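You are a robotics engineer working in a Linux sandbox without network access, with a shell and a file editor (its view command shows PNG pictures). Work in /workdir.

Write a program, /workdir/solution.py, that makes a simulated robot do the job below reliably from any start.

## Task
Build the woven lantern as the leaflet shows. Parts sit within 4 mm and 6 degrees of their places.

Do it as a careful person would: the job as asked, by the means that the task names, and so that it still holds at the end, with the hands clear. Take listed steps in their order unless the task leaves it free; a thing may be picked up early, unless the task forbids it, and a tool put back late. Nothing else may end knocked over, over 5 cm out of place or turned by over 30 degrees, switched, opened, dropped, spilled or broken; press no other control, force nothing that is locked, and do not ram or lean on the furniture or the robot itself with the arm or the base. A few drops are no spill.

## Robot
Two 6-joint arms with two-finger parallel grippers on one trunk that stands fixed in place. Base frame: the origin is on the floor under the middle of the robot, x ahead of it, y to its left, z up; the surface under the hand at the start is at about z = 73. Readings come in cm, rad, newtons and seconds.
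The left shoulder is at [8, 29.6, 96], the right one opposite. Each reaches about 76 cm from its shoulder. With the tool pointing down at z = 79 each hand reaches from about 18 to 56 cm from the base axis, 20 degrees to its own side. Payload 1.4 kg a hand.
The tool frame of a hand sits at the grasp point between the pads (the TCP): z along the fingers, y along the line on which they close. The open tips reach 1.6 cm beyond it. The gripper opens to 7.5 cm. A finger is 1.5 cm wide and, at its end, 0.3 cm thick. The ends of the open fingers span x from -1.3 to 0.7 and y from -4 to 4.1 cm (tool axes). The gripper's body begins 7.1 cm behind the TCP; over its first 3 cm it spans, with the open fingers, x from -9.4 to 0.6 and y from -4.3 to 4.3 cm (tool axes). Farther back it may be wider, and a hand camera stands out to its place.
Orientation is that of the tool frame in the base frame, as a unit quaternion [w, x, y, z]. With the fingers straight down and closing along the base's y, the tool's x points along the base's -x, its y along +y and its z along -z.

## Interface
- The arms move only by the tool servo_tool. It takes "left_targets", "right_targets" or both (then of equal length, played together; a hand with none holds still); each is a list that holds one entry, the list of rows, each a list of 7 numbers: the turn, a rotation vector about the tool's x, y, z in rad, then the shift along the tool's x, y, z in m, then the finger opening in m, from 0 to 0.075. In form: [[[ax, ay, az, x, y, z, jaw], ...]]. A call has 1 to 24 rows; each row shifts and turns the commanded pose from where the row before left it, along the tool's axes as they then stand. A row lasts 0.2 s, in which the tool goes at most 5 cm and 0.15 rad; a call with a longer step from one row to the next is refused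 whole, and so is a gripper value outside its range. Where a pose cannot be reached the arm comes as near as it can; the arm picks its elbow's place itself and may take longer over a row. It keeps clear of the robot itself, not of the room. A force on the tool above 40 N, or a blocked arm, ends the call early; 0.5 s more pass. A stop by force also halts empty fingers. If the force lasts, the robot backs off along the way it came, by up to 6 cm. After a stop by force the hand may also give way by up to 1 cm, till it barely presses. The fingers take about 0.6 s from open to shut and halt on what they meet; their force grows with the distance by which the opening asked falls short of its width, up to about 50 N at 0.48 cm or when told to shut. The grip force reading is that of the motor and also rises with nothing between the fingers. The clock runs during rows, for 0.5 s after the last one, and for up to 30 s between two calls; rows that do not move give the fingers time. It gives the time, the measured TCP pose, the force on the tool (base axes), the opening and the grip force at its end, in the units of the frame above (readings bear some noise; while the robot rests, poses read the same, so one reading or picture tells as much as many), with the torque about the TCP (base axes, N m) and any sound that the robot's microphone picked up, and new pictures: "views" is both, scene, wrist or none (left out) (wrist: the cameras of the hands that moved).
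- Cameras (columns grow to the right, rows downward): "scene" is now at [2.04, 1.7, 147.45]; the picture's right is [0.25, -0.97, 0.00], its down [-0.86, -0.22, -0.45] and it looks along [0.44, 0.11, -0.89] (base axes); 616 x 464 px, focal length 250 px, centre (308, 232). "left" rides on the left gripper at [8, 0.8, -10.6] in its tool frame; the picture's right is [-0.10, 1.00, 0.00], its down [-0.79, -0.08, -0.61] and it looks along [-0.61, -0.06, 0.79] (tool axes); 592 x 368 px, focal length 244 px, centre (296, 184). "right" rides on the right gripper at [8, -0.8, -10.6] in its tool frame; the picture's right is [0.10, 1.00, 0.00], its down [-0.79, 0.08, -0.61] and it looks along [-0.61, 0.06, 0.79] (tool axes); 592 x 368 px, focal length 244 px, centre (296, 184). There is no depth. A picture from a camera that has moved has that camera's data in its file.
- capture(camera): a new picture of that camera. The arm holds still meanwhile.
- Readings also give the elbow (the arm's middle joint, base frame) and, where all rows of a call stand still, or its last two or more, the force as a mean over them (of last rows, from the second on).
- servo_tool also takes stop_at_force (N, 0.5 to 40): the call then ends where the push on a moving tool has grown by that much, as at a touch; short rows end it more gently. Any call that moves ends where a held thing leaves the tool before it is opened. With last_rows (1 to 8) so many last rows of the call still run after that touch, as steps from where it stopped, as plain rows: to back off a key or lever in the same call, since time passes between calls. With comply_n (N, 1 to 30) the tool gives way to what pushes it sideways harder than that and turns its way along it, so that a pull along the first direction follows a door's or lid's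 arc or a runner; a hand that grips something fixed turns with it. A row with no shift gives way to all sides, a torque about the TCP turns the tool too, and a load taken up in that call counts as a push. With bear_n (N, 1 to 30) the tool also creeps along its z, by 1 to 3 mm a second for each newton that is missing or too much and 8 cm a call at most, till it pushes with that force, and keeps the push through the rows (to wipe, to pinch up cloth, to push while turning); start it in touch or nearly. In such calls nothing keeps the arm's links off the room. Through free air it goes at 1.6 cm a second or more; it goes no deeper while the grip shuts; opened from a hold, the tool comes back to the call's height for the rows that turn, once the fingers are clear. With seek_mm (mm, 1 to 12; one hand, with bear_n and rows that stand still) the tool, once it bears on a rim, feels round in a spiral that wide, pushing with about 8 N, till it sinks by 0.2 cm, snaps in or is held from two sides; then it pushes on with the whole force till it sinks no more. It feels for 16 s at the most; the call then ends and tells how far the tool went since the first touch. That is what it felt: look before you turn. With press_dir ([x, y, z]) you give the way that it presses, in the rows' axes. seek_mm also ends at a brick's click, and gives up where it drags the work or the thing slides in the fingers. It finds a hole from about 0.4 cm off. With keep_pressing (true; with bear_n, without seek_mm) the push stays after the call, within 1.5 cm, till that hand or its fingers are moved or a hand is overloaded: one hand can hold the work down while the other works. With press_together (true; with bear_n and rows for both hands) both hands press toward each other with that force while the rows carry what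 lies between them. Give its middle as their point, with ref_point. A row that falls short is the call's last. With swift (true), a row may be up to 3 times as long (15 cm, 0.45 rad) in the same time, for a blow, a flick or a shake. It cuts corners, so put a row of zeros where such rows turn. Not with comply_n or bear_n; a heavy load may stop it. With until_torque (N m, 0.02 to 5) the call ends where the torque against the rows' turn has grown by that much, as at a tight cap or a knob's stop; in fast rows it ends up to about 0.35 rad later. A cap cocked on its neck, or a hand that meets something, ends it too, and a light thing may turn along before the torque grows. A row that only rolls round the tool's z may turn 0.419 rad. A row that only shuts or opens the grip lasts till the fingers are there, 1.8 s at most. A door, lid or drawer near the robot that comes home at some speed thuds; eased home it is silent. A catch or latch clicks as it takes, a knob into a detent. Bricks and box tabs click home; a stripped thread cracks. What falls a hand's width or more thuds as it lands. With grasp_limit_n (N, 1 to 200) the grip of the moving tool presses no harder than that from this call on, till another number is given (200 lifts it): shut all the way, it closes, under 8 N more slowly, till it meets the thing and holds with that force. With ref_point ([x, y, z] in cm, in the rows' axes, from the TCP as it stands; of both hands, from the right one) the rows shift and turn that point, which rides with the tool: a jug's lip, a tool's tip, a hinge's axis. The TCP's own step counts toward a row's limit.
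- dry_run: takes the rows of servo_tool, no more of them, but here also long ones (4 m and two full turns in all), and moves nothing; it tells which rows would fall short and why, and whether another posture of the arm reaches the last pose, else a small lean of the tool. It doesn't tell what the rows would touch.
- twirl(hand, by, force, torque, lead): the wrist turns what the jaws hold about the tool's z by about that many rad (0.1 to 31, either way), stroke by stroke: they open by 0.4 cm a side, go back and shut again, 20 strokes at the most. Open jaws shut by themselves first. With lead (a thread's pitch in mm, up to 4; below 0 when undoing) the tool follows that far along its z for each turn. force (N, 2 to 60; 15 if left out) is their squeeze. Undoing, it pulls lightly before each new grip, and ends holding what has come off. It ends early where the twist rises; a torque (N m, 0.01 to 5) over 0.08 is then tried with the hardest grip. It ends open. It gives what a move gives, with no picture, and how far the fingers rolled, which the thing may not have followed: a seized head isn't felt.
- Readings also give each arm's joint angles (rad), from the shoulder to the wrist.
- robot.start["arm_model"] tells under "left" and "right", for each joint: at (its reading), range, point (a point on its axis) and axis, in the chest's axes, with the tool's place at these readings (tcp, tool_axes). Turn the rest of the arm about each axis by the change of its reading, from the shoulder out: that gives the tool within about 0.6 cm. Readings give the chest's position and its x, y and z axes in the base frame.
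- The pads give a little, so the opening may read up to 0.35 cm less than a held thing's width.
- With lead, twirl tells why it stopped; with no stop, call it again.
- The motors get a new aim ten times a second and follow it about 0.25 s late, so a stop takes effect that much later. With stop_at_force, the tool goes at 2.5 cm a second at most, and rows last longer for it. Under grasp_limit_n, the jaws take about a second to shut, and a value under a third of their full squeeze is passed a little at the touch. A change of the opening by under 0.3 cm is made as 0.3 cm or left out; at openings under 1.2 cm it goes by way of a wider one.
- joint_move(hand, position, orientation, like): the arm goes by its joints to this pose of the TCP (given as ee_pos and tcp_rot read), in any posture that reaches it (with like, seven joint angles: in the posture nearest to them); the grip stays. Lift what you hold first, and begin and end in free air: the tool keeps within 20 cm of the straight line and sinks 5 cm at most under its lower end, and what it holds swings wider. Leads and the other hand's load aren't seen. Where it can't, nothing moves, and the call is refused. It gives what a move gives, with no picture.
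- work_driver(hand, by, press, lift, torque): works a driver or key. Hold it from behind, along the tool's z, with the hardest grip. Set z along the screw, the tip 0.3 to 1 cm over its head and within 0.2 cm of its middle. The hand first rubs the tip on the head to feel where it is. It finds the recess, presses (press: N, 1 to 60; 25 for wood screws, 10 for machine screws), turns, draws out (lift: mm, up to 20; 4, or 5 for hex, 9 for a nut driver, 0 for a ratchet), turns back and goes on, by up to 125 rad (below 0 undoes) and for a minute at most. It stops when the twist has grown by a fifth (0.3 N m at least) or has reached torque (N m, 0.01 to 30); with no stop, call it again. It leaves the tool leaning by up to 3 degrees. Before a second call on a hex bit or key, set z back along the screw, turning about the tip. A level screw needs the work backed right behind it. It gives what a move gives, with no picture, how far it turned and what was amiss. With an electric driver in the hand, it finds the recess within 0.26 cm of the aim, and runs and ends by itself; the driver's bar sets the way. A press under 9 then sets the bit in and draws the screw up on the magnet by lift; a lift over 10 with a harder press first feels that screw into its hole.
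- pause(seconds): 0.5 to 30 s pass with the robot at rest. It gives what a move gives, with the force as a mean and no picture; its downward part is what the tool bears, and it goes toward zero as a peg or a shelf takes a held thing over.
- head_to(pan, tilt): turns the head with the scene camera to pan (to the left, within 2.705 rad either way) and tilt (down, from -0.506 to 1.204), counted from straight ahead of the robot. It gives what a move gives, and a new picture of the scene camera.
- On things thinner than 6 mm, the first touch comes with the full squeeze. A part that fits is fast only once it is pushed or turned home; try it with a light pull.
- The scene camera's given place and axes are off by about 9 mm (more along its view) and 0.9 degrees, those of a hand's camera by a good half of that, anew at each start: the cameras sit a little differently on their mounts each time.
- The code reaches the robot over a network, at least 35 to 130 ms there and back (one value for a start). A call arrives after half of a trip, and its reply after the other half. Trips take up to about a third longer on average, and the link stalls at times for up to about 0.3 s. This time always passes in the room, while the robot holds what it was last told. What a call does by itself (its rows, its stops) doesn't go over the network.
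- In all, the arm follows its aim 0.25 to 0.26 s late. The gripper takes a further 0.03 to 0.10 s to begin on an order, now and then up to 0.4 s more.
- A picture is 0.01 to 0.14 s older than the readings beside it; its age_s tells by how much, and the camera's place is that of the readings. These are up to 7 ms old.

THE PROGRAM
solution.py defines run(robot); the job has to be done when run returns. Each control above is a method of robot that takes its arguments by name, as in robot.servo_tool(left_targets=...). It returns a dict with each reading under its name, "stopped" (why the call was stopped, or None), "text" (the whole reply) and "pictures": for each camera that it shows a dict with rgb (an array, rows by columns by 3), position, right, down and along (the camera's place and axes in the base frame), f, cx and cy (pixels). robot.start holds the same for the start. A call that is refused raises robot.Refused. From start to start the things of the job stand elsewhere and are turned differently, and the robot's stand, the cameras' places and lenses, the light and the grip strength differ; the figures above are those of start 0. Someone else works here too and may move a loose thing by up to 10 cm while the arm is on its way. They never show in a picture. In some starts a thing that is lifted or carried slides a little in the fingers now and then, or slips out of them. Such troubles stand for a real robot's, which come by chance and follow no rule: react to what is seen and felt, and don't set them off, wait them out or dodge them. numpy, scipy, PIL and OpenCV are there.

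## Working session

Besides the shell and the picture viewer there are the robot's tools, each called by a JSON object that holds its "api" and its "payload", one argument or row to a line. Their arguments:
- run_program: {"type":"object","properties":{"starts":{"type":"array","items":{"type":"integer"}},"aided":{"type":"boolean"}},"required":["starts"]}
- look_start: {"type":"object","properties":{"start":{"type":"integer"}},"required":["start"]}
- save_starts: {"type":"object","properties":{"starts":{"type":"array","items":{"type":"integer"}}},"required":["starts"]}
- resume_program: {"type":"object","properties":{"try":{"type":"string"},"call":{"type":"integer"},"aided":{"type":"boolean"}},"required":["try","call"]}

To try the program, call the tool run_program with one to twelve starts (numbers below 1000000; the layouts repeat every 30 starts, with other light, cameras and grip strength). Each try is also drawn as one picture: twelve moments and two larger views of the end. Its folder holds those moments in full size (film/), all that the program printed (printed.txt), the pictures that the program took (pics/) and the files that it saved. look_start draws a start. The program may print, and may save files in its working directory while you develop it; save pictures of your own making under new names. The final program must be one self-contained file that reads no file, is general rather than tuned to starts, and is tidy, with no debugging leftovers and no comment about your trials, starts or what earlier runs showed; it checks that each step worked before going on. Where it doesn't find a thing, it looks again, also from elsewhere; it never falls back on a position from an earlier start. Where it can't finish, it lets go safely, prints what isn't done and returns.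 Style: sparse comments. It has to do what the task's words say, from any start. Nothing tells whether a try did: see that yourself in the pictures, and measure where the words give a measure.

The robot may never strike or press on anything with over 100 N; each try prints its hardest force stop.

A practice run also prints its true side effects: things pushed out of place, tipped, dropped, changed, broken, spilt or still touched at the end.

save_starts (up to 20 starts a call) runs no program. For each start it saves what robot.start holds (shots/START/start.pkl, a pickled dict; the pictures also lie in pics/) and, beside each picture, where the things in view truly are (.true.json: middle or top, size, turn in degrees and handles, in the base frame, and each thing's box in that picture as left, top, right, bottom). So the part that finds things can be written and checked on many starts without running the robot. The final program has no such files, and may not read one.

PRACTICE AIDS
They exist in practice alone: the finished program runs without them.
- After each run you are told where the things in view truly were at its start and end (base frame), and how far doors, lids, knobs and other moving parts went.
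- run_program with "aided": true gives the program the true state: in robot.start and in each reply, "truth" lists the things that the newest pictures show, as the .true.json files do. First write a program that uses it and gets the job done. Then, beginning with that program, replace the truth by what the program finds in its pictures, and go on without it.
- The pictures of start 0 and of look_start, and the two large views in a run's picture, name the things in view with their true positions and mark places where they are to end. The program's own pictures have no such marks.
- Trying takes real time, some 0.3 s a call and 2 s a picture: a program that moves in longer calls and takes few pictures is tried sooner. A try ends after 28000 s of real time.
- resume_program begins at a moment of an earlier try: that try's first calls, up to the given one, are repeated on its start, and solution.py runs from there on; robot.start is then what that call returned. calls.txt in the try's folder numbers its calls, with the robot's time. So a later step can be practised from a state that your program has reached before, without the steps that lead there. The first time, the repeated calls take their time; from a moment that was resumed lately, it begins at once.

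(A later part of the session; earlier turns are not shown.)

View /workdir/pics/scenes0.png

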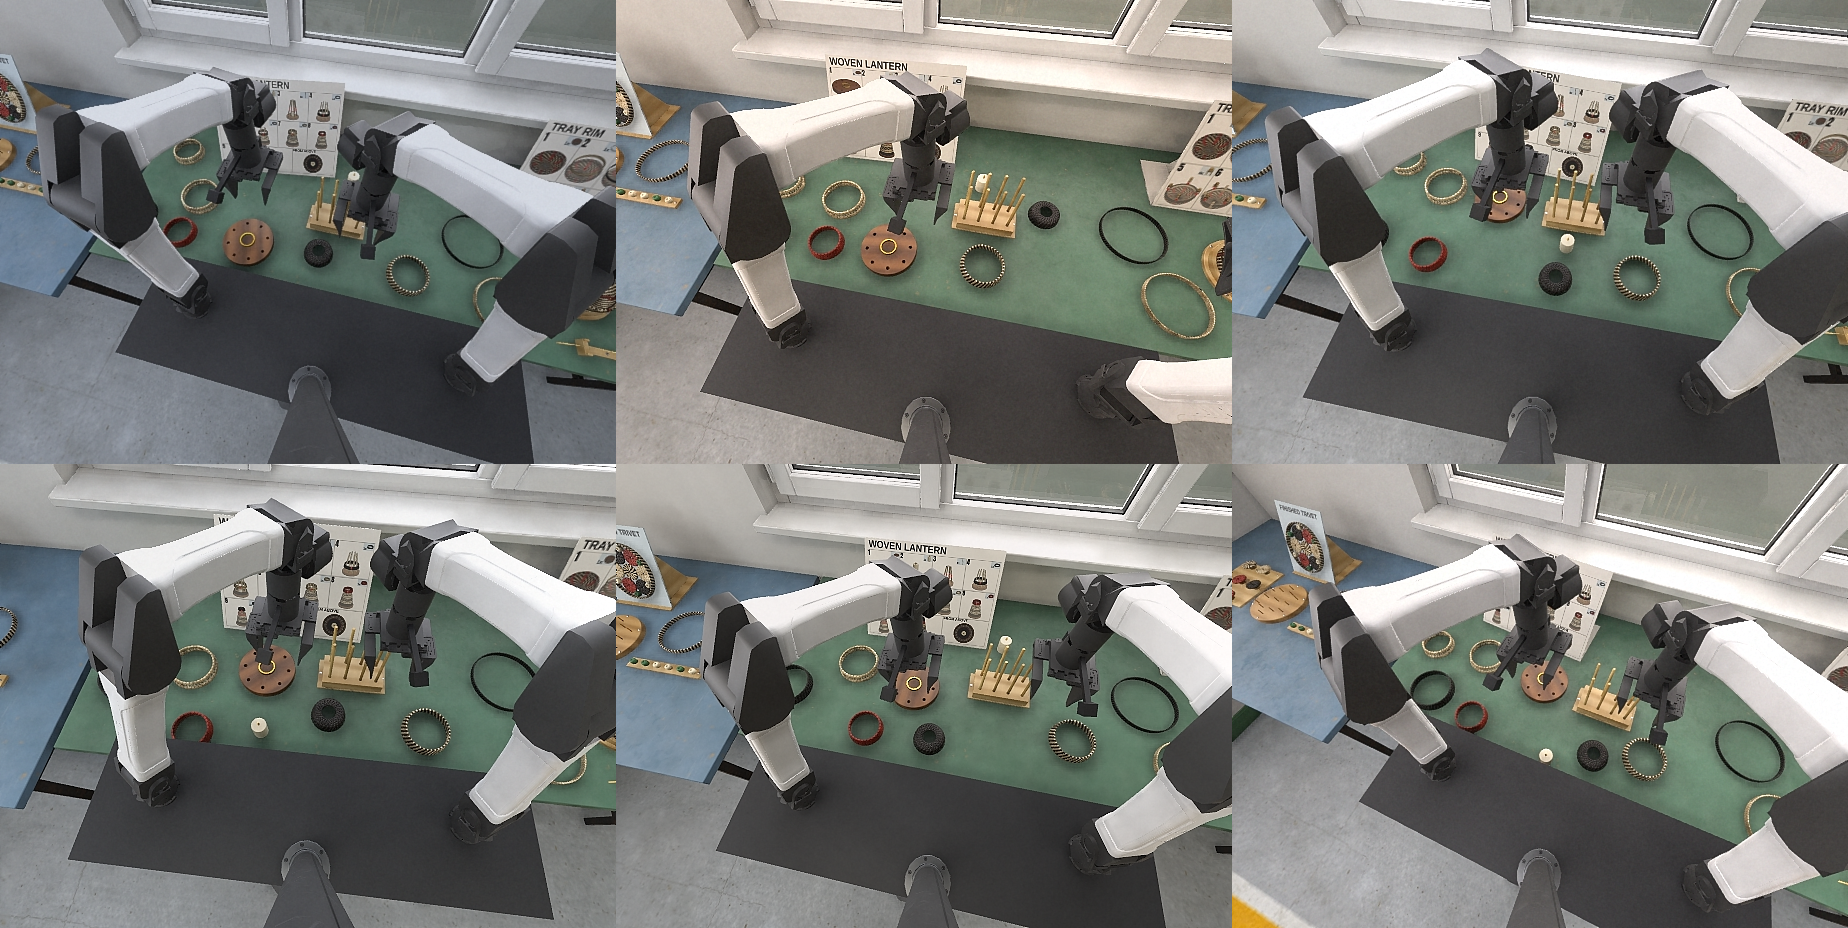

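```bash
cd /workdir; sed -n 150,400p lay.txt | grep -E "==|foot|candle|crown|ribs|striped|narrow|black" | cut -c1-130 | sed 's/\[[0-9.]*, [0-9.]*, [0-9]\.[0-9]\]//; s/\[73.0, .*//' | awk '/^==/{printf "\n%s ",$2; next} /ribs/{printf "rack %s %s",$2,$3; next} {match($0,/\[[^]]*\]/); printf "%s%s %s ", substr($1,1,3),substr($3,1,2), substr($0,RSTART,RLENGTH-7)}'
cat > solution.py <<'E'
import numpy as np, pickle
from scipy.spatial.transform import Rotation as Rot

def q2R(q): return Rot.from_quat([q[1],q[2],q[3],q[0]]).as_matrix()
DOWN=np.diag([-1.,1,-1])
def Rz(a): return Rot.from_euler('z',a,degrees=True).as_matrix()
def Ry(a): return Rot.from_euler('y',a,degrees=True).as_matrix()

def run(robot):
    st={'r':robot.start}
    cmd={h:(np.array(robot.start[h+'_ee_pos']),q2R(robot.start[h+'_tcp_rot'])) for h in('left','right')}
    def go(h,p,R,jaw=7.5,views='none'):
        p0,R0=cmd[h]; p=np.array(p,float)
        rv=Rot.from_matrix(R0.T@R).as_rotvec()
        n=int(max(np.linalg.norm(p-p0)/4,np.linalg.norm(rv)/0.13))+1
        rows=[];pc,Rc=p0,R0
        for i in range(1,n+1):
            pn=p0+(p-p0)*i/n; Rn=R0@Rot.from_rotvec(rv*i/n).as_matrix()
            rows.append([*(rv/n),*(Rc.T@(pn-pc)/100),jaw/100]); pc,Rc=pn,Rn
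        r=robot.servo_tool(**{h+'_targets':[[list(map(float,x)) for x in rows]]},views=views)
        cmd[h]=(p,R)
        print(h,p,'->',r[h+'_ee_pos'],np.degrees(Rot.from_matrix(q2R(r[h+'_tcp_rot'])@R.T).as_rotvec()).round(2),r['stopped'])
        st['r']=r
        return r
    r=go('right',[27,-3,108],DOWN)
    print(r['text']); print(r.keys())
    go('right',[27,-35,108],DOWN)
    go('left',[31,24,108],DOWN)
    go('left',[20,45,108],Rz(45)@DOWN)
    r=robot.head_to(pan=0.4,tilt=0.8)
    print(r['text'])
    go('left',[45,30,110],Rz(0)@Ry(-30)@DOWN,views='wrist')
    go('left',[55,30,105],Rz(0)@Ry(-45)@DOWN,views='wrist')
    go('left',[56,38,103],Rz(0)@Ry(-45)@DOWN,views='wrist')
    go('left',[58,20,103],Rz(0)@Ry(-45)@DOWN,views='wrist')
    r=go('left',[52,28,98],Rz(0)@Ry(-45)@DOWN,views='wrist')
    print(r['text'])
E
```

```text
rack [(40.5, -19.3,
15 drifo [41.4, 21.3 bat[2 [20.3, 15.8 blaba [26.7, 61.5 strba [35.5, -21.4 narba [53.8, 61.5 blacr [23.7, -5.9 rack [(40.5, -9.3,
16 drifo [27.3, 14.3 bat[4 [47.5, 3.2 blaba [30.7, 46.7 strba [25.8, -22.4 narba [52.6, 46.1 blacr [25.1, -1.6 rack [(40.5, -19.3,
17 drifo [42.9, 15.1 bat[2 [24.1, 17.0 blaba [26.6, 53.8 strba [55.6, -22.8 narba [60.3, 51.0 blacr [23.8, 6.2 rack [(40.5, -14.3,
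18 drifo [51.5, 15.6 bat[2 [29.5, -4.9 blaba [33.5, 58.1 strba [40.3, -29.5 narba [53.7, 55.3 blacr [34.1, 16.6 rack [(45.5, -14.3,
19 drifo [35.5, 19.0 bat[2 [28.3, -16.9 strba [46.1, -24.5 narba [55.5, 63.6 blacr [28.8, -1.3 rack [(45.5, -9.3,
20 drifo [42.2, 17.7 bat[1 [19.9, 21.6 blaba [26.0, 61.5 strba [25.5, -26.2 narba [49.0, 61.4 blacr [28.5, -0.2 rack [(40.5, -9.3,
21 drifo [44.3, 15.0 bat[2 [27.6, 10.9 blaba [23.3, 53.5 strba [37.3, -30.0 narba [47.0, 53.2 blacr [23.8, -2.7 rack [(40.5, -14.3,
22 drifo [43.9, 28.4 bat[1 [19.6, 18.0 strba [30.3, -22.4 narba [51.4, 67.6 blacr [23.5, -5.5 rack [(40.5, -4.3,
23 drifo [51.6, 8.2 bat[3 [38.4, 2.6 blaba [32.3, 44.6 strba [40.5, -39.8 narba [55.6, 44.4 blacr [32.7, -8.2 rack [(45.5, -24.3,
24 drifo [49.1, 19.9 bat[3 [33.0, 15.2 blaba [31.5, 60.9 strba [50.6, -21.9 narba [52.3, 62.1 blacr [32.6, -22.0 rack [(45.5, -9.3,
25 drifo [33.2, 15.5 bat[4 [49.2, 13.3 blaba [30.5, 52.7 strba [41.6, -27.2 narba [51.8, 53.3 blacr [33.2, -9.8 rack [(45.5, -14.3,
26 drifo [45.9, 19.7 bat[3 [31.0, 29.5 blaba [27.3, 61.0 strba [29.6, -21.4 narba [50.9, 60.1 blacr [27.2, 0.3 rack [(40.5, -9.3,
27 drifo [46.1, 20.3 bat[2 [26.8, 12.2 blaba [30.6, 60.8 strba [35.1, -22.6 narba [51.9, 59.6 blacr [29.6, -4.1 rack [(45.5, -9.3,
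28 drifo [31.9, 21.2 bat[5 [55.6, 23.5 blaba [30.5, 56.8 strba [29.2, -13.3 narba [60.6, 57.9 blacr [30.3, 3.3 rack [(45.5, -9.3,
29 drifo [44.3, 16.9 bat[2 [28.8, 23.5 blaba [27.6, 56.4 strba [30.3, -25.5 narba [53.2, 58.8 blacr [66.5, -5.7 rack [(40.5, -9.3,
```

{"api": "run_program", "payload": {
  "starts": [0],
  "aided": true
}}

```text
start 0: the program ran to its end; ended at 16 s after 10 calls; force stops 0; side effects: none; picture: runs/004_start0/film.png
truly, at the start (base frame, cm): drilled lantern foot middle [28.8, 28.0, 74.5], turned 21.0 degrees; battery candle middle [59.8, -0.4, 76.3], turned -155.0 degrees; cane rib middle [40.5, 8.3, 82.5], turned 90.0 degrees; cane rib middle [40.5, 4.1, 82.5], turned 90.0 degrees; cane rib middle [40.5, -0.1, 82.5], turned 90.0 degrees; cane rib middle [40.5, -4.3, 82.5], turned 90.0 degrees; cane rib middle [45.5, 8.3, 82.5], turned 90.0 degrees; cane rib middle [45.5, 4.1, 82.5], turned 90.0 degrees; cane rib middle [45.5, -0.1, 82.5], turned 90.0 degrees; cane rib middle [45.5, -4.3, 82.5], turned 90.0 degrees; wide openwork band middle [41.4, 50.1, 74.5], turned -93.0 degrees; striped lantern band middle [29.6, -22.0, 74.5], turned -35.0 degrees; narrow openwork band middle [59.6, 63.4, 74.5], turned 109.0 degrees; red lantern band middle [26.9, 50.8, 74.5], turned 85.0 degrees; black lantern crown middle [30.4, 5.5, 74.3], turned 91.0 degrees; leaflet middle [67.7, 28.3, 86.3], turned -82.0 degrees
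truly, at the end (base frame, cm): drilled lantern foot middle [28.8, 28.0, 74.5], turned 21.0 degrees; battery candle middle [59.8, -0.4, 76.3], turned -155.0 degrees; cane rib middle [40.5, 8.3, 82.5], turned 90.0 degrees; cane rib middle [40.5, 4.1, 82.5], turned 90.0 degrees; cane rib middle [40.5, -0.1, 82.5], turned 90.0 degrees; cane rib middle [40.5, -4.3, 82.5], turned 90.0 degrees; cane rib middle [45.5, 8.3, 82.5], turned 90.0 degrees; cane rib middle [45.5, 4.1, 82.5], turned 90.0 degrees; cane rib middle [45.5, -0.1, 82.5], turned 90.0 degrees; cane rib middle [45.5, -4.3, 82.5], turned 90.0 degrees; wide openwork band middle [41.4, 50.1, 74.5], turned -93.0 degrees; striped lantern band middle [29.6, -22.0, 74.5], turned -35.0 degrees; narrow openwork band middle [59.6, 63.4, 74.5], turned 109.0 degrees; red lantern band middle [26.9, 50.8, 74.5], turned 85.0 degrees; black lantern crown middle [30.4, 5.5, 74.3], turned 91.0 degrees; leaflet middle [67.7, 28.3, 86.3], turned -82.0 degrees
'left_joint angles', 'left_elbow', 'right_ee_pos', 'right_tcp_rot', 'right_contact_force', 'right_ft_torque', 'right_finger_gap', 'right_finger_force', 'right_joint angles', 'right_elbow', 'right hand out of reach, approached as far as the arm can', "right joints allow a turn about the tool's z of", 'chest position', 'chest axes', 'head pan, tilt', 'truth', 'pictures'])
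right [ 27. -35. 108.] -> [27.08, -35.34, 101.56] [-0.34 -0.34 -0.23] None
left [ 31.  24. 108.] -> [31.27, 23.8, 103.16] [-0.23 -0.34 -0.23] None
left [ 20.  45. 108.] -> [20.37, 44.64, 103.19] [ 0.19 -0.17  0.03] None
time: 8.0
left_ee_pos: [20.36, 44.66, 103.19]
left_tcp_rot: [0.002, -0.384, 0.923, 0.001]
left_contact_force: [-0.9, -0.3, -0.3]
left_ft_torque: [0.0, 0.0, 0.01]
left_finger_gap: 7.5
left_finger_force: 0.1
left_joint angles: [-0.794, -0.073, 0.0, 1.688, 1.524, 1.571, -0.007]
left_elbow: [6.11, 30.11, 122.31]
right_ee_pos: [27.1, -35.33, 101.57]
right_tcp_rot: [0.003, 0.002, 1.0, -0.003]
right_contact_force: [-2.1, 0.4, -0.9]
right_ft_torque: [-0.03, 0.01, -0.02]
right_finger_gap: 7.5
right_finger_force: 0.1
right_joint angles: [-0.204, -0.044, 0.0, 1.724, 1.452, 1.574, -0.201]
right_elbow: [6.9, -30.2, 122.39]
chest position: [0.01, 0.01, 96.02]
chest axes: [[1.0, 0.0, 0.0], [0.0, 1.0, 0.0], [0.0, 0.0, 1.0]]
head pan, tilt: [0.401, 0.801]
left [ 45.  30. 110.] -> [45.27, 30.0, 105.13] [-0.53 -0.13  0.21] None
left [ 55.  30. 105.] -> [55.24, 29.95, 100.28] [-0.27 -0.03 -0.24] None
left [ 56.  38. 103.] -> [56.1, 38.02, 98.29] [0.02 0.08 0.26] None
left [ 58.  20. 103.] -> [58.34, 20.0, 98.5] [ 0.11 -0.54 -0.57] None
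left [52. 28. 98.] -> [52.33, 27.67, 93.23] [0.02 0.23 0.26] None
time: 15.7
left_ee_pos: [52.33, 27.67, 93.23]
left_tcp_rot: [0.381, -0.002, 0.925, 0.001]
left_contact_force: [1.4, 0.2, -0.1]
left_ft_torque: [0.03, 0.0, 0.02]
left_finger_gap: 7.5
left_finger_force: 0.0
left_joint angles: [0.061, 0.258, 0.0, 1.881, 0.222, 1.616, 0.045]
left_elbow: [14.68, 29.5, 121.49]
right_ee_pos: [27.12, -35.33, 101.58]
right_tcp_rot: [0.004, 0.002, 1.0, -0.003]
right_contact_force: [-0.3, 0.1, 0.6]
right_ft_torque: [-0.01, -0.01, 0.01]
right_finger_gap: 7.5
right_finger_force: 0.1
right_joint angles: [-0.204, -0.042, 0.0, 1.724, 1.452, 1.574, -0.201]
right_elbow: [6.9, -30.2, 122.39]
left joints allow a turn about the tool's z of: [2.094, -2.094]
chest position: [0.01, 0.01, 96.02]
chest axes: [[1.0, 0.0, 0.0], [0.0, 1.0, 0.0], [0.0, 0.0, 1.0]]
head pan, tilt: [0.401, 0.801]
```

```bash
cd /workdir/runs/004_start0; ls . pics film; cat calls.txt | cut -c1-200; head -30 printed.txt | cut -c1-400
```

```text
.:
calls.txt
film
film.png
pics
printed.txt
solution.py

film:
00_0s.png
01_0s.png
02_7s.png
03_7s.png
04_7s.png
05_8s.png
06_8s.png
07_14s.png
08_14s.png
09_14s.png
10_16s.png
11_16s.png

pics:
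000_left.json
000_left.png
000_right.json
000_right.png
000_scene.json
000_scene.png
006_scene.json
006_scene.png
007_left.json
007_left.png
008_left.json
008_left.png
009_left.json
009_left.png
010_left.json
010_left.png
012_left.json
012_left.png
1 1.0 s servo_tool
2 3.5 s servo_tool
3 4.5 s servo_tool
4 6.6 s servo_tool
5 8.0 s head_to
6 10.3 s servo_tool
7 11.5 s servo_tool
8 12.8 s servo_tool
9 14.4 s servo_tool
10 15.7 s servo_tool
right [ 27.  -3. 108.] -> [27.08, -3.44, 101.57] [ 0.11 -0.46  0.46] None
time: 1.0
left_ee_pos: [31.62, 23.67, 96.57]
left_tcp_rot: [0.0, 0.002, 1.0, -0.001]
left_contact_force: [1.3, -0.2, 0.7]
left_ft_torque: [0.02, 0.04, 0.0]
left_finger_gap: 7.5
left_finger_force: 0.0
left_joint angles: [0.208, 0.133, 0.0, 1.742, 1.267, 1.569, 0.202]
left_elbow: [11.41, 28.89, 122.2]
right_ee_pos: [27.08, -3.44, 101.57]
right_tcp_rot: [0.004, -0.004, 1.0, 0.001]
right_contact_force: [-1.1, -1.4, -0.7]
right_ft_torque: [0.02, -0.01, -0.01]
right_finger_gap: 7.5
right_finger_force: 0.1
right_joint angles: [0.81, 0.387, 0.0, 1.216, 1.531, 1.576, 0.801]
right_elbow: [14.3, -21.3, 120.4]
right hand out of reach, approached as far as the arm can: row 2 (row 2: joint 4 at its end (1 is at the shoulder); short by 2.6 cm and 0.0 rad)
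right joints allow a turn about the tool's z of: [1.222, -0.175]
chest position: [0.01, 0.01, 96.02]
chest axes: [[1.0, 0.0, 0.0], [0.0, 1.0, 0.0], [0.0, 0.0, 1.0]]
head pan, tilt: [0.251, 1.103]
dict_keys(['stopped', 'text', 'time', 'left_ee_pos', 'left_tcp_rot', 'left_contact_force', 'left_ft_torque', 'left_finger_gap', 'left_finger_force', 'left_joint angles', 'left_elbow', 'right_ee_pos', 'right_tcp_rot', 'right_contact_force', 'right_ft_torque', 'right_finger_gap', 'right_finger_force', 'right_joint angles', 'right_elbow', 'right hand out of reach, approached as far as the arm can', "
right [ 27. -35. 108.] -> [27.08, -35.34, 101.56] [-0.34 -0.34 -0.23] None
left [ 31.  24. 108.] -> [31.27, 23.8, 103.16] [-0.23 -0.34 -0.23] None
left [ 20.  45. 108.] -> [20.37, 44.64, 103.19] [ 0.19 -0.17  0.03] None
time: 8.0
left_ee_pos: [20.36, 44.66, 103.19]
left_tcp_rot: [0.002, -0.384, 0.923, 0.001]
```

View /workdir/runs/004_start0/film.png

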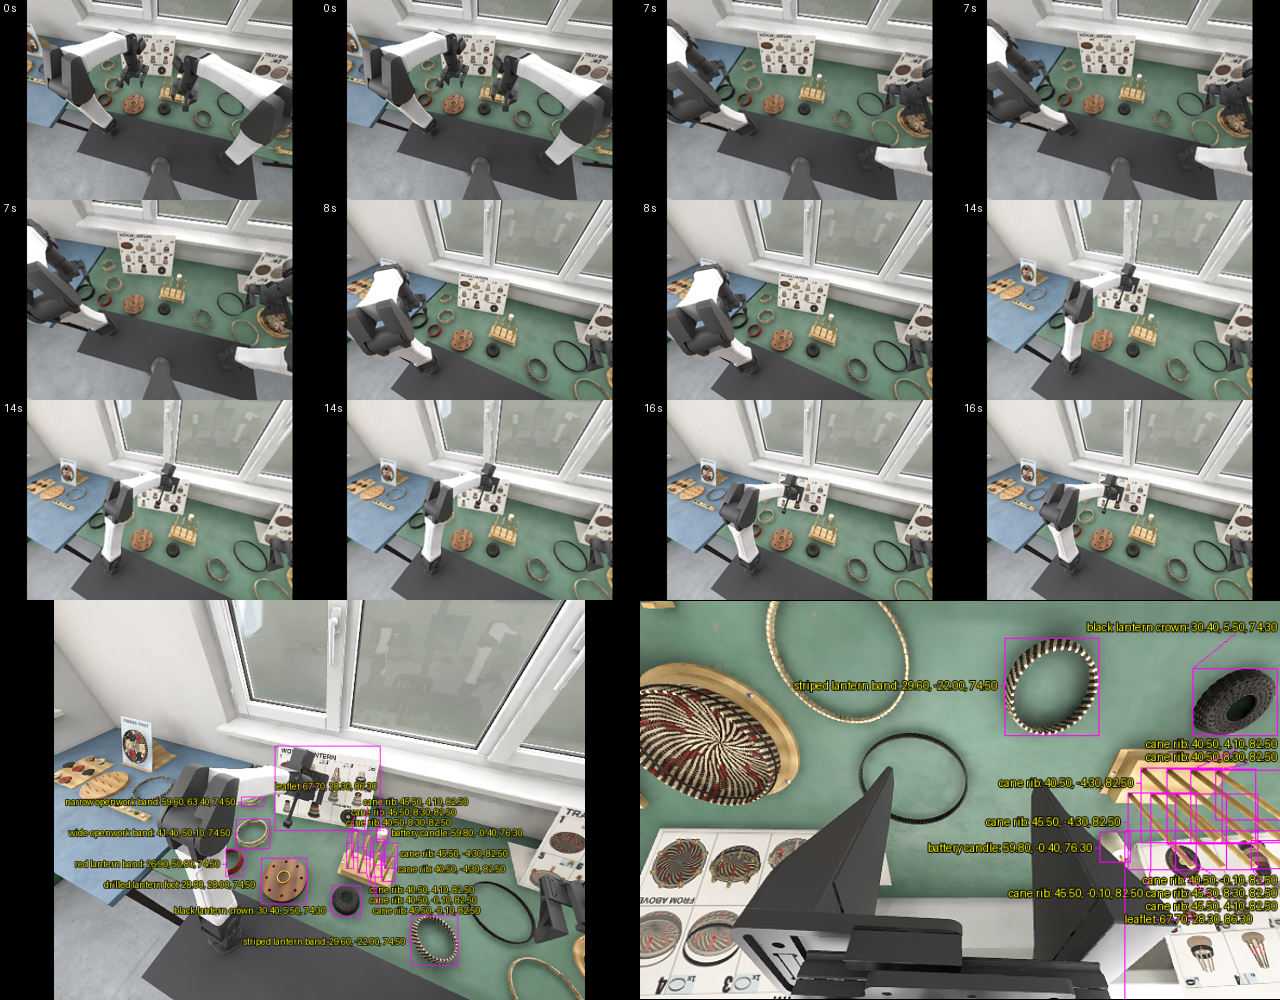

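```bash
cd /workdir; python3 -c "
from PIL import Image
W=Image.new('RGB',(592*3,368*3))
for i,n in enumerate(['007','008','009','010']):
    im=Image.open(f'runs/004_start0/pics/{n}_left.png').rotate(180).resize((888,552),Image.LANCZOS)
    W.paste(im,((i%2)*888,(i//2)*552))
W.save('pics/leaf.png')
Image.open(f'runs/004_start0/pics/012_left.png').rotate(180).resize((592*3,368*3),Image.LANCZOS).save('pics/leaf2.png')
"
```

```text
(no output)
```

View /workdir/pics/leaf.png

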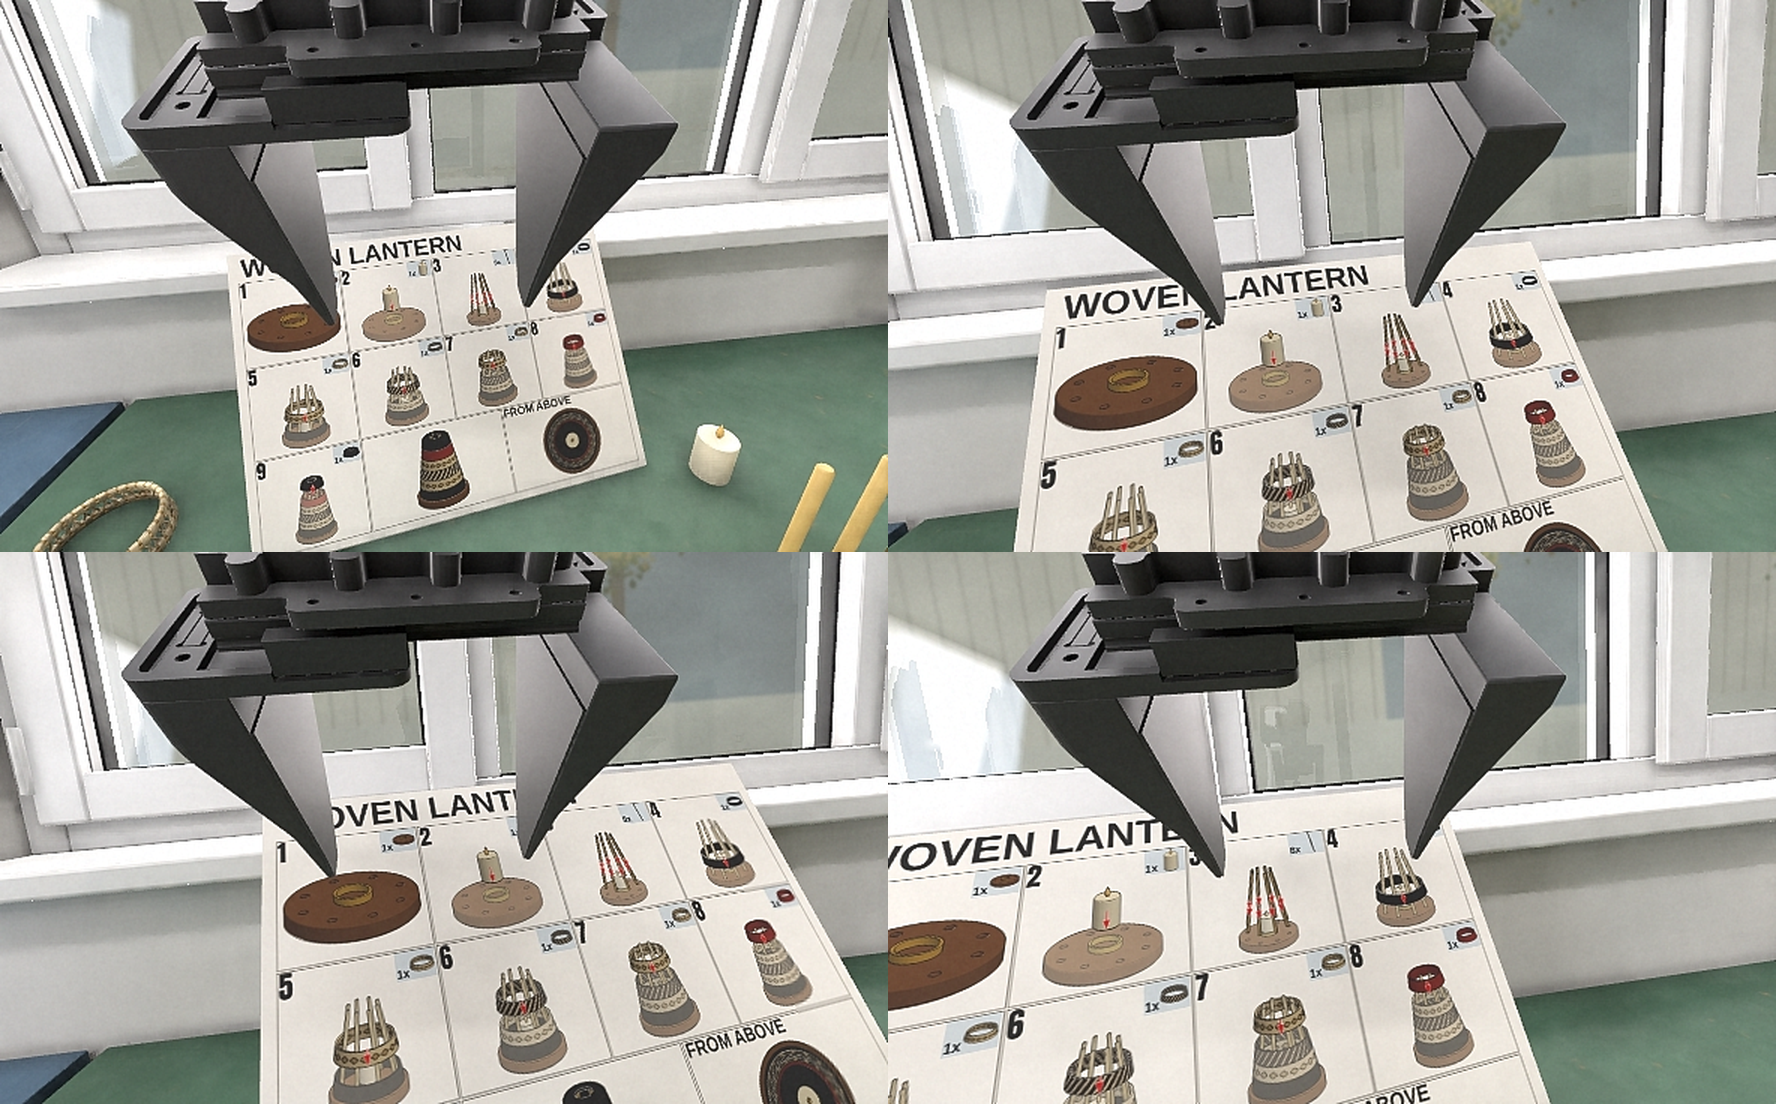

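View /workdir/pics/leaf2.png

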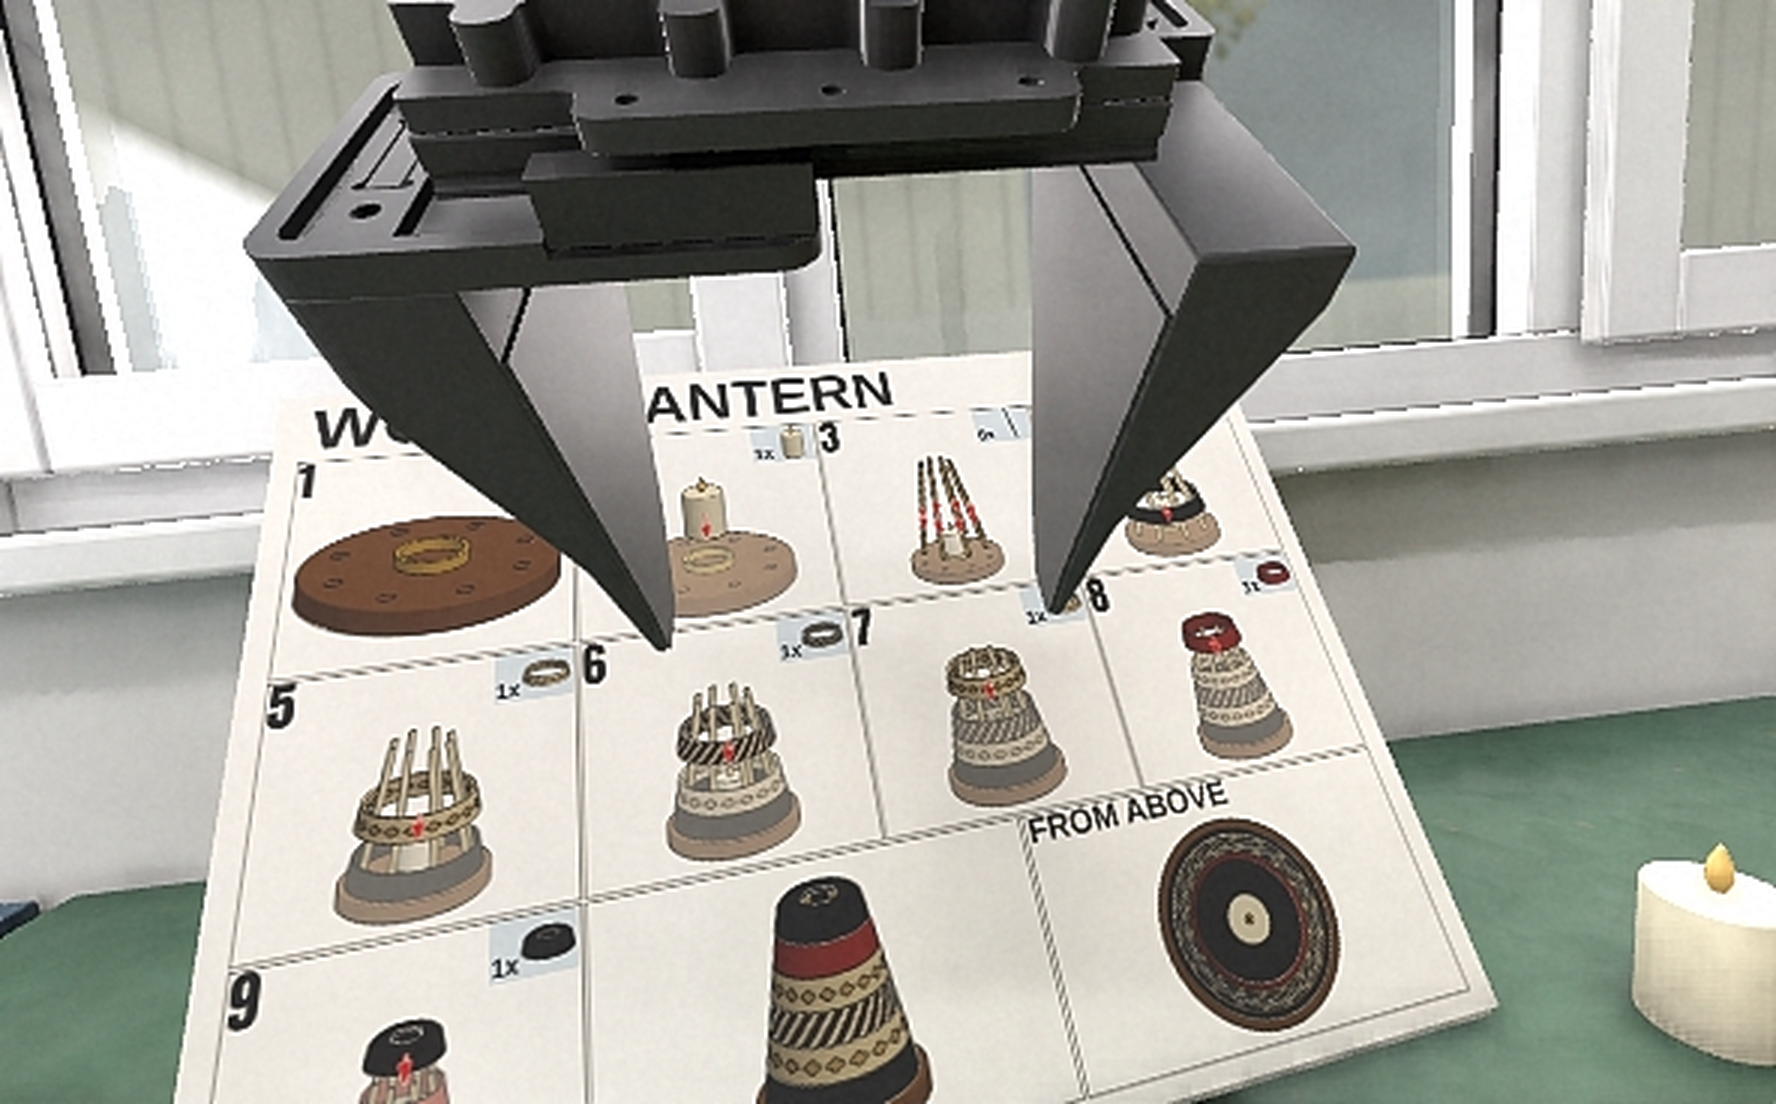

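```bash
cd /workdir
cat > kin.py <<'E'
import numpy as np,pickle
from scipy.spatial.transform import Rotation as Rot
def rv(v): return Rot.from_rotvec(v).as_matrix()
class Arm:
    def __init__(s,m,chest):
        s.idx=[0,1,3,4,5,6]
        s.at=np.array(m['at'])[s.idx]; s.rng=np.array(m['range'])[s.idx]
        s.pt=np.array(m['point'])[s.idx]+chest; ax=np.array(m['axis'])[s.idx]; s.ax=ax/np.linalg.norm(ax,axis=1)[:,None]
        s.p0=np.array(m['tcp'])+chest; s.R0=Rot.from_matrix(np.array(m['tool_axes']).T).as_matrix()
    def fk(s,q):
        R=np.eye(3);t=np.zeros(3);P=[];A=[]
        for i in range(6):
            P.append(R@s.pt[i]+t);A.append(R@s.ax[i])
            Ri=rv(s.ax[i]*(q[i]-s.at[i])); t=R@(s.pt[i]-Ri@s.pt[i])+t; R=R@Ri
        return R@s.p0+t,R@s.R0,np.array(P),np.array(A)
    def ik(s,p,R,q=None):
        q=s.at.copy() if q is None else q.copy()
        for _ in range(60):
            pc,Rc,P,A=s.fk(q)
            e=np.r_[p-pc,20*Rot.from_matrix(R@Rc.T).as_rotvec()]
            if np.abs(e).max()<0.01: break
            J=np.r_[np.cross(A,pc-P).T,20*A.T]
            dq=np.linalg.solve(J.T@J+0.5*np.eye(6),J.T@e); dq*=min(1,0.4/np.abs(dq).max())
            q=np.clip(q+dq,s.rng[:,0],s.rng[:,1])
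        return q,np.abs(e).max()
DOWN=np.diag([-1.,1,-1])
def Rz(a): return Rot.from_euler('z',a,degrees=True).as_matrix()
def Ry(a): return Rot.from_euler('y',a,degrees=True).as_matrix()
if __name__=='__main__':
    st=pickle.load(open('shots/0/start.pkl','rb'))
    a=Arm(st['arm_model']['left'],np.array(st['chest position']))
    for tilt in [-10,0,10,20,30,45,60,80]:
        out=[]
        for r in range(10,76,5):
            zs=[z for z in np.arange(73,125,1.5) if a.ik(np.array([6+r,30,z]),Ry(-tilt)@DOWN)[1]<0.05]
            out.append(f'{r}:{min(zs):.0f}-{max(zs):.0f}' if zs else f'{r}:-')
        print(tilt,' '.join(out))
E
python3 kin.py
```

```text
-10 10:73-98 15:73-100 20:73-100 25:73-98 30:73-97 35:73-94 40:73-90 45:73-76 50:- 55:- 60:- 65:- 70:- 75:-
0 10:73-100 15:73-102 20:73-103 25:73-103 30:73-102 35:73-100 40:73-96 45:73-90 50:- 55:- 60:- 65:- 70:- 75:-
10 10:74-102 15:73-104 20:73-106 25:73-106 30:73-106 35:73-104 40:73-102 45:73-98 50:73-90 55:- 60:- 65:- 70:- 75:-
20 10:80-104 15:73-108 20:73-110 25:73-110 30:73-110 35:73-110 40:73-108 45:73-104 50:73-98 55:73-88 60:- 65:- 70:- 75:-
30 10:82-108 15:80-112 20:73-114 25:73-115 30:73-115 35:73-115 40:73-114 45:73-110 50:73-106 55:73-98 60:73-86 65:- 70:- 75:-
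45 10:92-114 15:85-118 20:84-121 25:73-122 30:73-122 35:73-122 40:73-121 45:73-118 50:73-114 55:73-109 60:73-102 65:73-91 70:- 75:-
60 10:102-122 15:96-124 20:90-124 25:88-124 30:78-124 35:73-124 40:73-124 45:73-124 50:73-122 55:73-118 60:73-114 65:73-106 70:73-96 75:-
80 10:112-124 15:108-124 20:103-124 25:97-124 30:96-124 35:88-124 40:86-124 45:84-124 50:78-124 55:73-124 60:73-124 65:73-120 70:73-112 75:76-100
```

```bash
cd /workdir; cat > base.py <<'E'
import numpy as np, pickle
from scipy.spatial.transform import Rotation as Rot
def q2R(q): return Rot.from_quat([q[1],q[2],q[3],q[0]]).as_matrix()
DOWN=np.diag([-1.,1,-1])
def Rz(a): return Rot.from_euler('z',a,degrees=True).as_matrix()
def Ry(a): return Rot.from_euler('y',a,degrees=True).as_matrix()
def Rx(a): return Rot.from_euler('x',a,degrees=True).as_matrix()
class B:
    def __init__(s,robot):
        s.robot=robot; s.r=robot.start; s.log=[robot.start]
        s.cmd={h:(np.array(robot.start[h+'_ee_pos']),q2R(robot.start[h+'_tcp_rot'])) for h in('left','right')}
        s.jaw={'left':7.5,'right':7.5}
    def go(s,h,p,R=None,jaw=None,views='none',step=4,hold=0,**kw):
        p0,R0=s.cmd[h]; p=np.array(p,float)
        if R is None: R=R0
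        if jaw is None: jaw=s.jaw[h]
        s.jaw[h]=jaw
        rv=Rot.from_matrix(R0.T@R).as_rotvec()
        n=int(max(np.linalg.norm(p-p0)/step,np.linalg.norm(rv)/0.13))+1
        rows=[];pc,Rc=p0,R0
        for i in range(1,n+1):
            pn=p0+(p-p0)*i/n; Rn=R0@Rot.from_rotvec(rv*i/n).as_matrix()
            rows.append([*(rv/n),*(Rc.T@(pn-pc)/100),jaw/100]); pc,Rc=pn,Rn
        rows+=[[0]*6+[jaw/100]]*hold
        r=s.robot.servo_tool(**{h+'_targets':[[list(map(float,x)) for x in rows]]},views=views,**kw)
        s.cmd[h]=(p,R)
        extra=[l for l in r['text'].split('\n') if not l.startswith(('left_','right_','chest','head','time','left joints','right joints'))]
        print(len(s.log),h,p.round(2),'err',(r[h+'_ee_pos']-p).round(2),np.degrees(Rot.from_matrix(q2R(r[h+'_tcp_rot'])@R.T).as_rotvec()).round(2),'F',r[h+'_contact_force'],'gap',r[h+'_finger_gap'],r[h+'_finger_force'],r['stopped'],extra)
        s.r=r; s.log.append(r)
        return r
    def save(s): pickle.dump(s.log,open('log.pkl','wb'))
E
cat base.py > solution.py; cat >> solution.py <<'E'
import time
def run(robot):
    b=B(robot); t=time.time()
    b.go('right',[27,-30,100],DOWN)
    # foot at 28.8,28
    b.go('left',[30,28,96],Ry(10)@DOWN,views='wrist')
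    b.go('left',[30,28,86],Ry(15)@DOWN,views='wrist')
    b.go('left',[29,28,80],Ry(15)@DOWN,views='wrist')
    b.go('left',[33,28,79.5],Ry(0)@DOWN,views='wrist')
    b.go('left',[22,28,84],Ry(-10)@DOWN,views='wrist')
    b.go('left',[28,45,90],Rz(40)@DOWN,views='wrist')
    b.go('left',[28,52,81],Rz(40)@DOWN,views='wrist')
    b.go('left',[41,50,81],Rz(30)@DOWN,views='wrist')
    b.go('left',[31,14,86],Rz(-40)@DOWN)
    b.go('left',[31,5,80],Rz(-40)@DOWN,views='wrist')
    b.go('left',[31,5,96],Rz(-40)@DOWN)
    b.go('left',[40.5,8.3,94.5],Rz(-32)@DOWN,views='wrist')
    b.go('left',[30,20,96],DOWN,jaw=0.8,views='wrist')
    print('small steps')
    for d in [[0.1,0,0]]*6+[[-0.1,0,0]]*6+[[0,0.1,0]]*6+[[0,-0.1,0]]*6+[[0,0,-0.1]]*6+[[0,0,0.1]]*6+[[0,0,0]]*2:
        b.go('left',b.cmd['left'][0]+d)
    b.save(); print(time.time()-t)
E
```

```text
(no output)
```

{"api": "run_program", "payload": {
  "starts": [0],
  "aided": true
}}

```text
start 0: the program ran to its end; ended at 53 s after 52 calls; force stops 3, the hardest at 56 N; side effects: lantern rib1 is still touched; picture: runs/005_start0/film.png
truly, at the start (base frame, cm): drilled lantern foot middle [28.8, 28.0, 74.5], turned 21.0 degrees; battery candle middle [59.8, -0.4, 76.3], turned -155.0 degrees; cane rib middle [40.5, 8.3, 82.5], turned 90.0 degrees; cane rib middle [40.5, 4.1, 82.5], turned 90.0 degrees; cane rib middle [40.5, -0.1, 82.5], turned 90.0 degrees; cane rib middle [40.5, -4.3, 82.5], turned 90.0 degrees; cane rib middle [45.5, 8.3, 82.5], turned 90.0 degrees; cane rib middle [45.5, 4.1, 82.5], turned 90.0 degrees; cane rib middle [45.5, -0.1, 82.5], turned 90.0 degrees; cane rib middle [45.5, -4.3, 82.5], turned 90.0 degrees; wide openwork band middle [41.4, 50.1,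 74.5], turned -93.0 degrees; striped lantern band middle [29.6, -22.0, 74.5], turned -35.0 degrees; narrow openwork band middle [59.6, 63.4, 74.5], turned 109.0 degrees; red lantern band middle [26.9, 50.8, 74.5], turned 85.0 degrees; black lantern crown middle [30.4, 5.5, 74.3], turned 91.0 degrees; leaflet middle [67.7, 28.3, 86.3], turned -82.0 degrees
truly, at the end (base frame, cm): drilled lantern foot middle [24.1, 34.2, 74.5], turned 20.0 degrees; battery candle middle [59.8, -0.4, 76.3], turned -155.0 degrees; cane rib middle [41.6, 9.7, 83.5], turned 31.0 degrees; cane rib middle [40.9, 3.8, 82.5], turned 90.0 degrees; cane rib middle [40.5, -0.1, 82.5], turned 90.0 degrees; cane rib middle [40.5, -4.3, 82.5], turned 90.0 degrees; cane rib middle [45.5, 8.3, 82.5], turned 90.0 degrees; cane rib middle [45.5, 4.1, 82.5], turned 90.0 degrees; cane rib middle [45.5, -0.1, 82.5], turned 90.0 degrees; cane rib middle [45.5, -4.3, 82.5], turned 90.0 degrees; black lantern band middle [29.3, 68.8, 74.5], turned -123.0 degrees; wide openwork band middle [41.4, 50.1, 74.5], turned -93.0 degrees; striped lantern band middle [29.6, -22.0, 74.5], turned -35.0 degrees; narrow openwork band middle [59.6, 63.4, 74.5], turned 109.0 degrees; red lantern band middle [26.9, 50.8, 74.5], turned 85.0 degrees; black lantern crown middle [30.4, 5.5, 74.3], turned 91.0 degrees
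 far: 3, the hardest at 56 N']
37 left [30.  20.1 96. ] err [  1.13  -8.01 -12.93] [  3.14  12.43 -29.96] F [0.6, -4.6, 1.6] gap 7.22 49.7 None ['stops so far: 3, the hardest at 56 N']
38 left [30. 20. 96.] err [  1.11  -7.96 -12.93] [  3.37  12.3  -29.71] F [0.3, -3.5, 0.4] gap 7.22 50.3 None ['stops so far: 3, the hardest at 56 N']
39 left [30.  20.  95.9] err [  1.13  -7.93 -12.85] [  3.6   12.31 -29.49] F [2.2, -5.7, 2.7] gap 7.2 50.3 None ['stops so far: 3, the hardest at 56 N']
40 left [30.  20.  95.8] err [  1.18  -7.9  -12.8 ] [  3.72  12.19 -29.49] F [1.0, -3.2, 3.3] gap 7.2 50.3 None ['stops so far: 3, the hardest at 56 N']
41 left [30.  20.  95.7] err [  1.2   -7.85 -12.73] [  4.06  12.07 -29.49] F [2.9, -3.7, 5.9] gap 7.17 49.5 None ['stops so far: 3, the hardest at 56 N']
42 left [30.  20.  95.6] err [  1.26  -7.78 -12.64] [  4.3   11.96 -29.49] F [1.1, -5.0, 6.7] gap 7.17 49.9 None ['stops so far: 3, the hardest at 56 N']
43 left [30.  20.  95.5] err [  1.29  -7.69 -12.6 ] [  4.53  11.73 -29.49] F [1.4, -4.9, 8.3] gap 7.14 49.6 None ['stops so far: 3, the hardest at 56 N']
44 left [30.  20.  95.4] err [  1.33  -7.65 -12.55] [  4.64  11.61 -29.49] F [1.9, -5.4, 10.0] gap 7.14 50.0 None ['stops so far: 3, the hardest at 56 N']
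45 left [30.  20.  95.5] err [  1.38  -7.64 -12.64] [  4.76  11.5  -29.5 ] F [2.0, -4.1, 9.1] gap 7.11 50.6 None ['stops so far: 3, the hardest at 56 N']
46 left [30.  20.  95.6] err [  1.4   -7.63 -12.72] [  4.88  11.5  -29.49] F [3.0, -4.5, 8.9] gap 7.11 49.9 None ['stops so far: 3, the hardest at 56 N']
47 left [30.  20.  95.7] err [  1.42  -7.63 -12.8 ] [  4.87  11.37 -29.36] F [1.9, -4.3, 6.9] gap 7.11 49.7 None ['stops so far: 3, the hardest at 56 N']
48 left [30.  20.  95.8] err [  1.42  -7.66 -12.84] [  4.88  11.5  -29.38] F [0.0, -2.2, 2.0] gap 7.11 50.1 None ['stops so far: 3, the hardest at 56 N']
49 left [30.  20.  95.9] err [  1.43  -7.66 -12.92] [  4.88  11.61 -29.38] F [0.1, -2.7, 3.2] gap 7.11 49.7 None ['stops so far: 3, the hardest at 56 N']
50 left [30. 20. 96.] err [  1.47  -7.61 -12.96] [  4.87  11.49 -29.13] F [0.6, -3.0, 2.3] gap 7.08 50.4 None ['stops so far: 3, the hardest at 56 N']
51 left [30. 20. 96.] err [  1.48  -7.59 -12.94] [  4.87  11.49 -29.13] F [1.2, -2.2, 2.5] gap 7.08 50.2 None ['stops so far: 3, the hardest at 56 N']
52 left [30. 20. 96.] err [  1.49  -7.58 -12.93] [  4.87  11.49 -29.13] F [2.0, -2.0, 4.5] gap 7.08 50.1 None ['stops so far: 3, the hardest at 56 N']
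72.32516980171204
```

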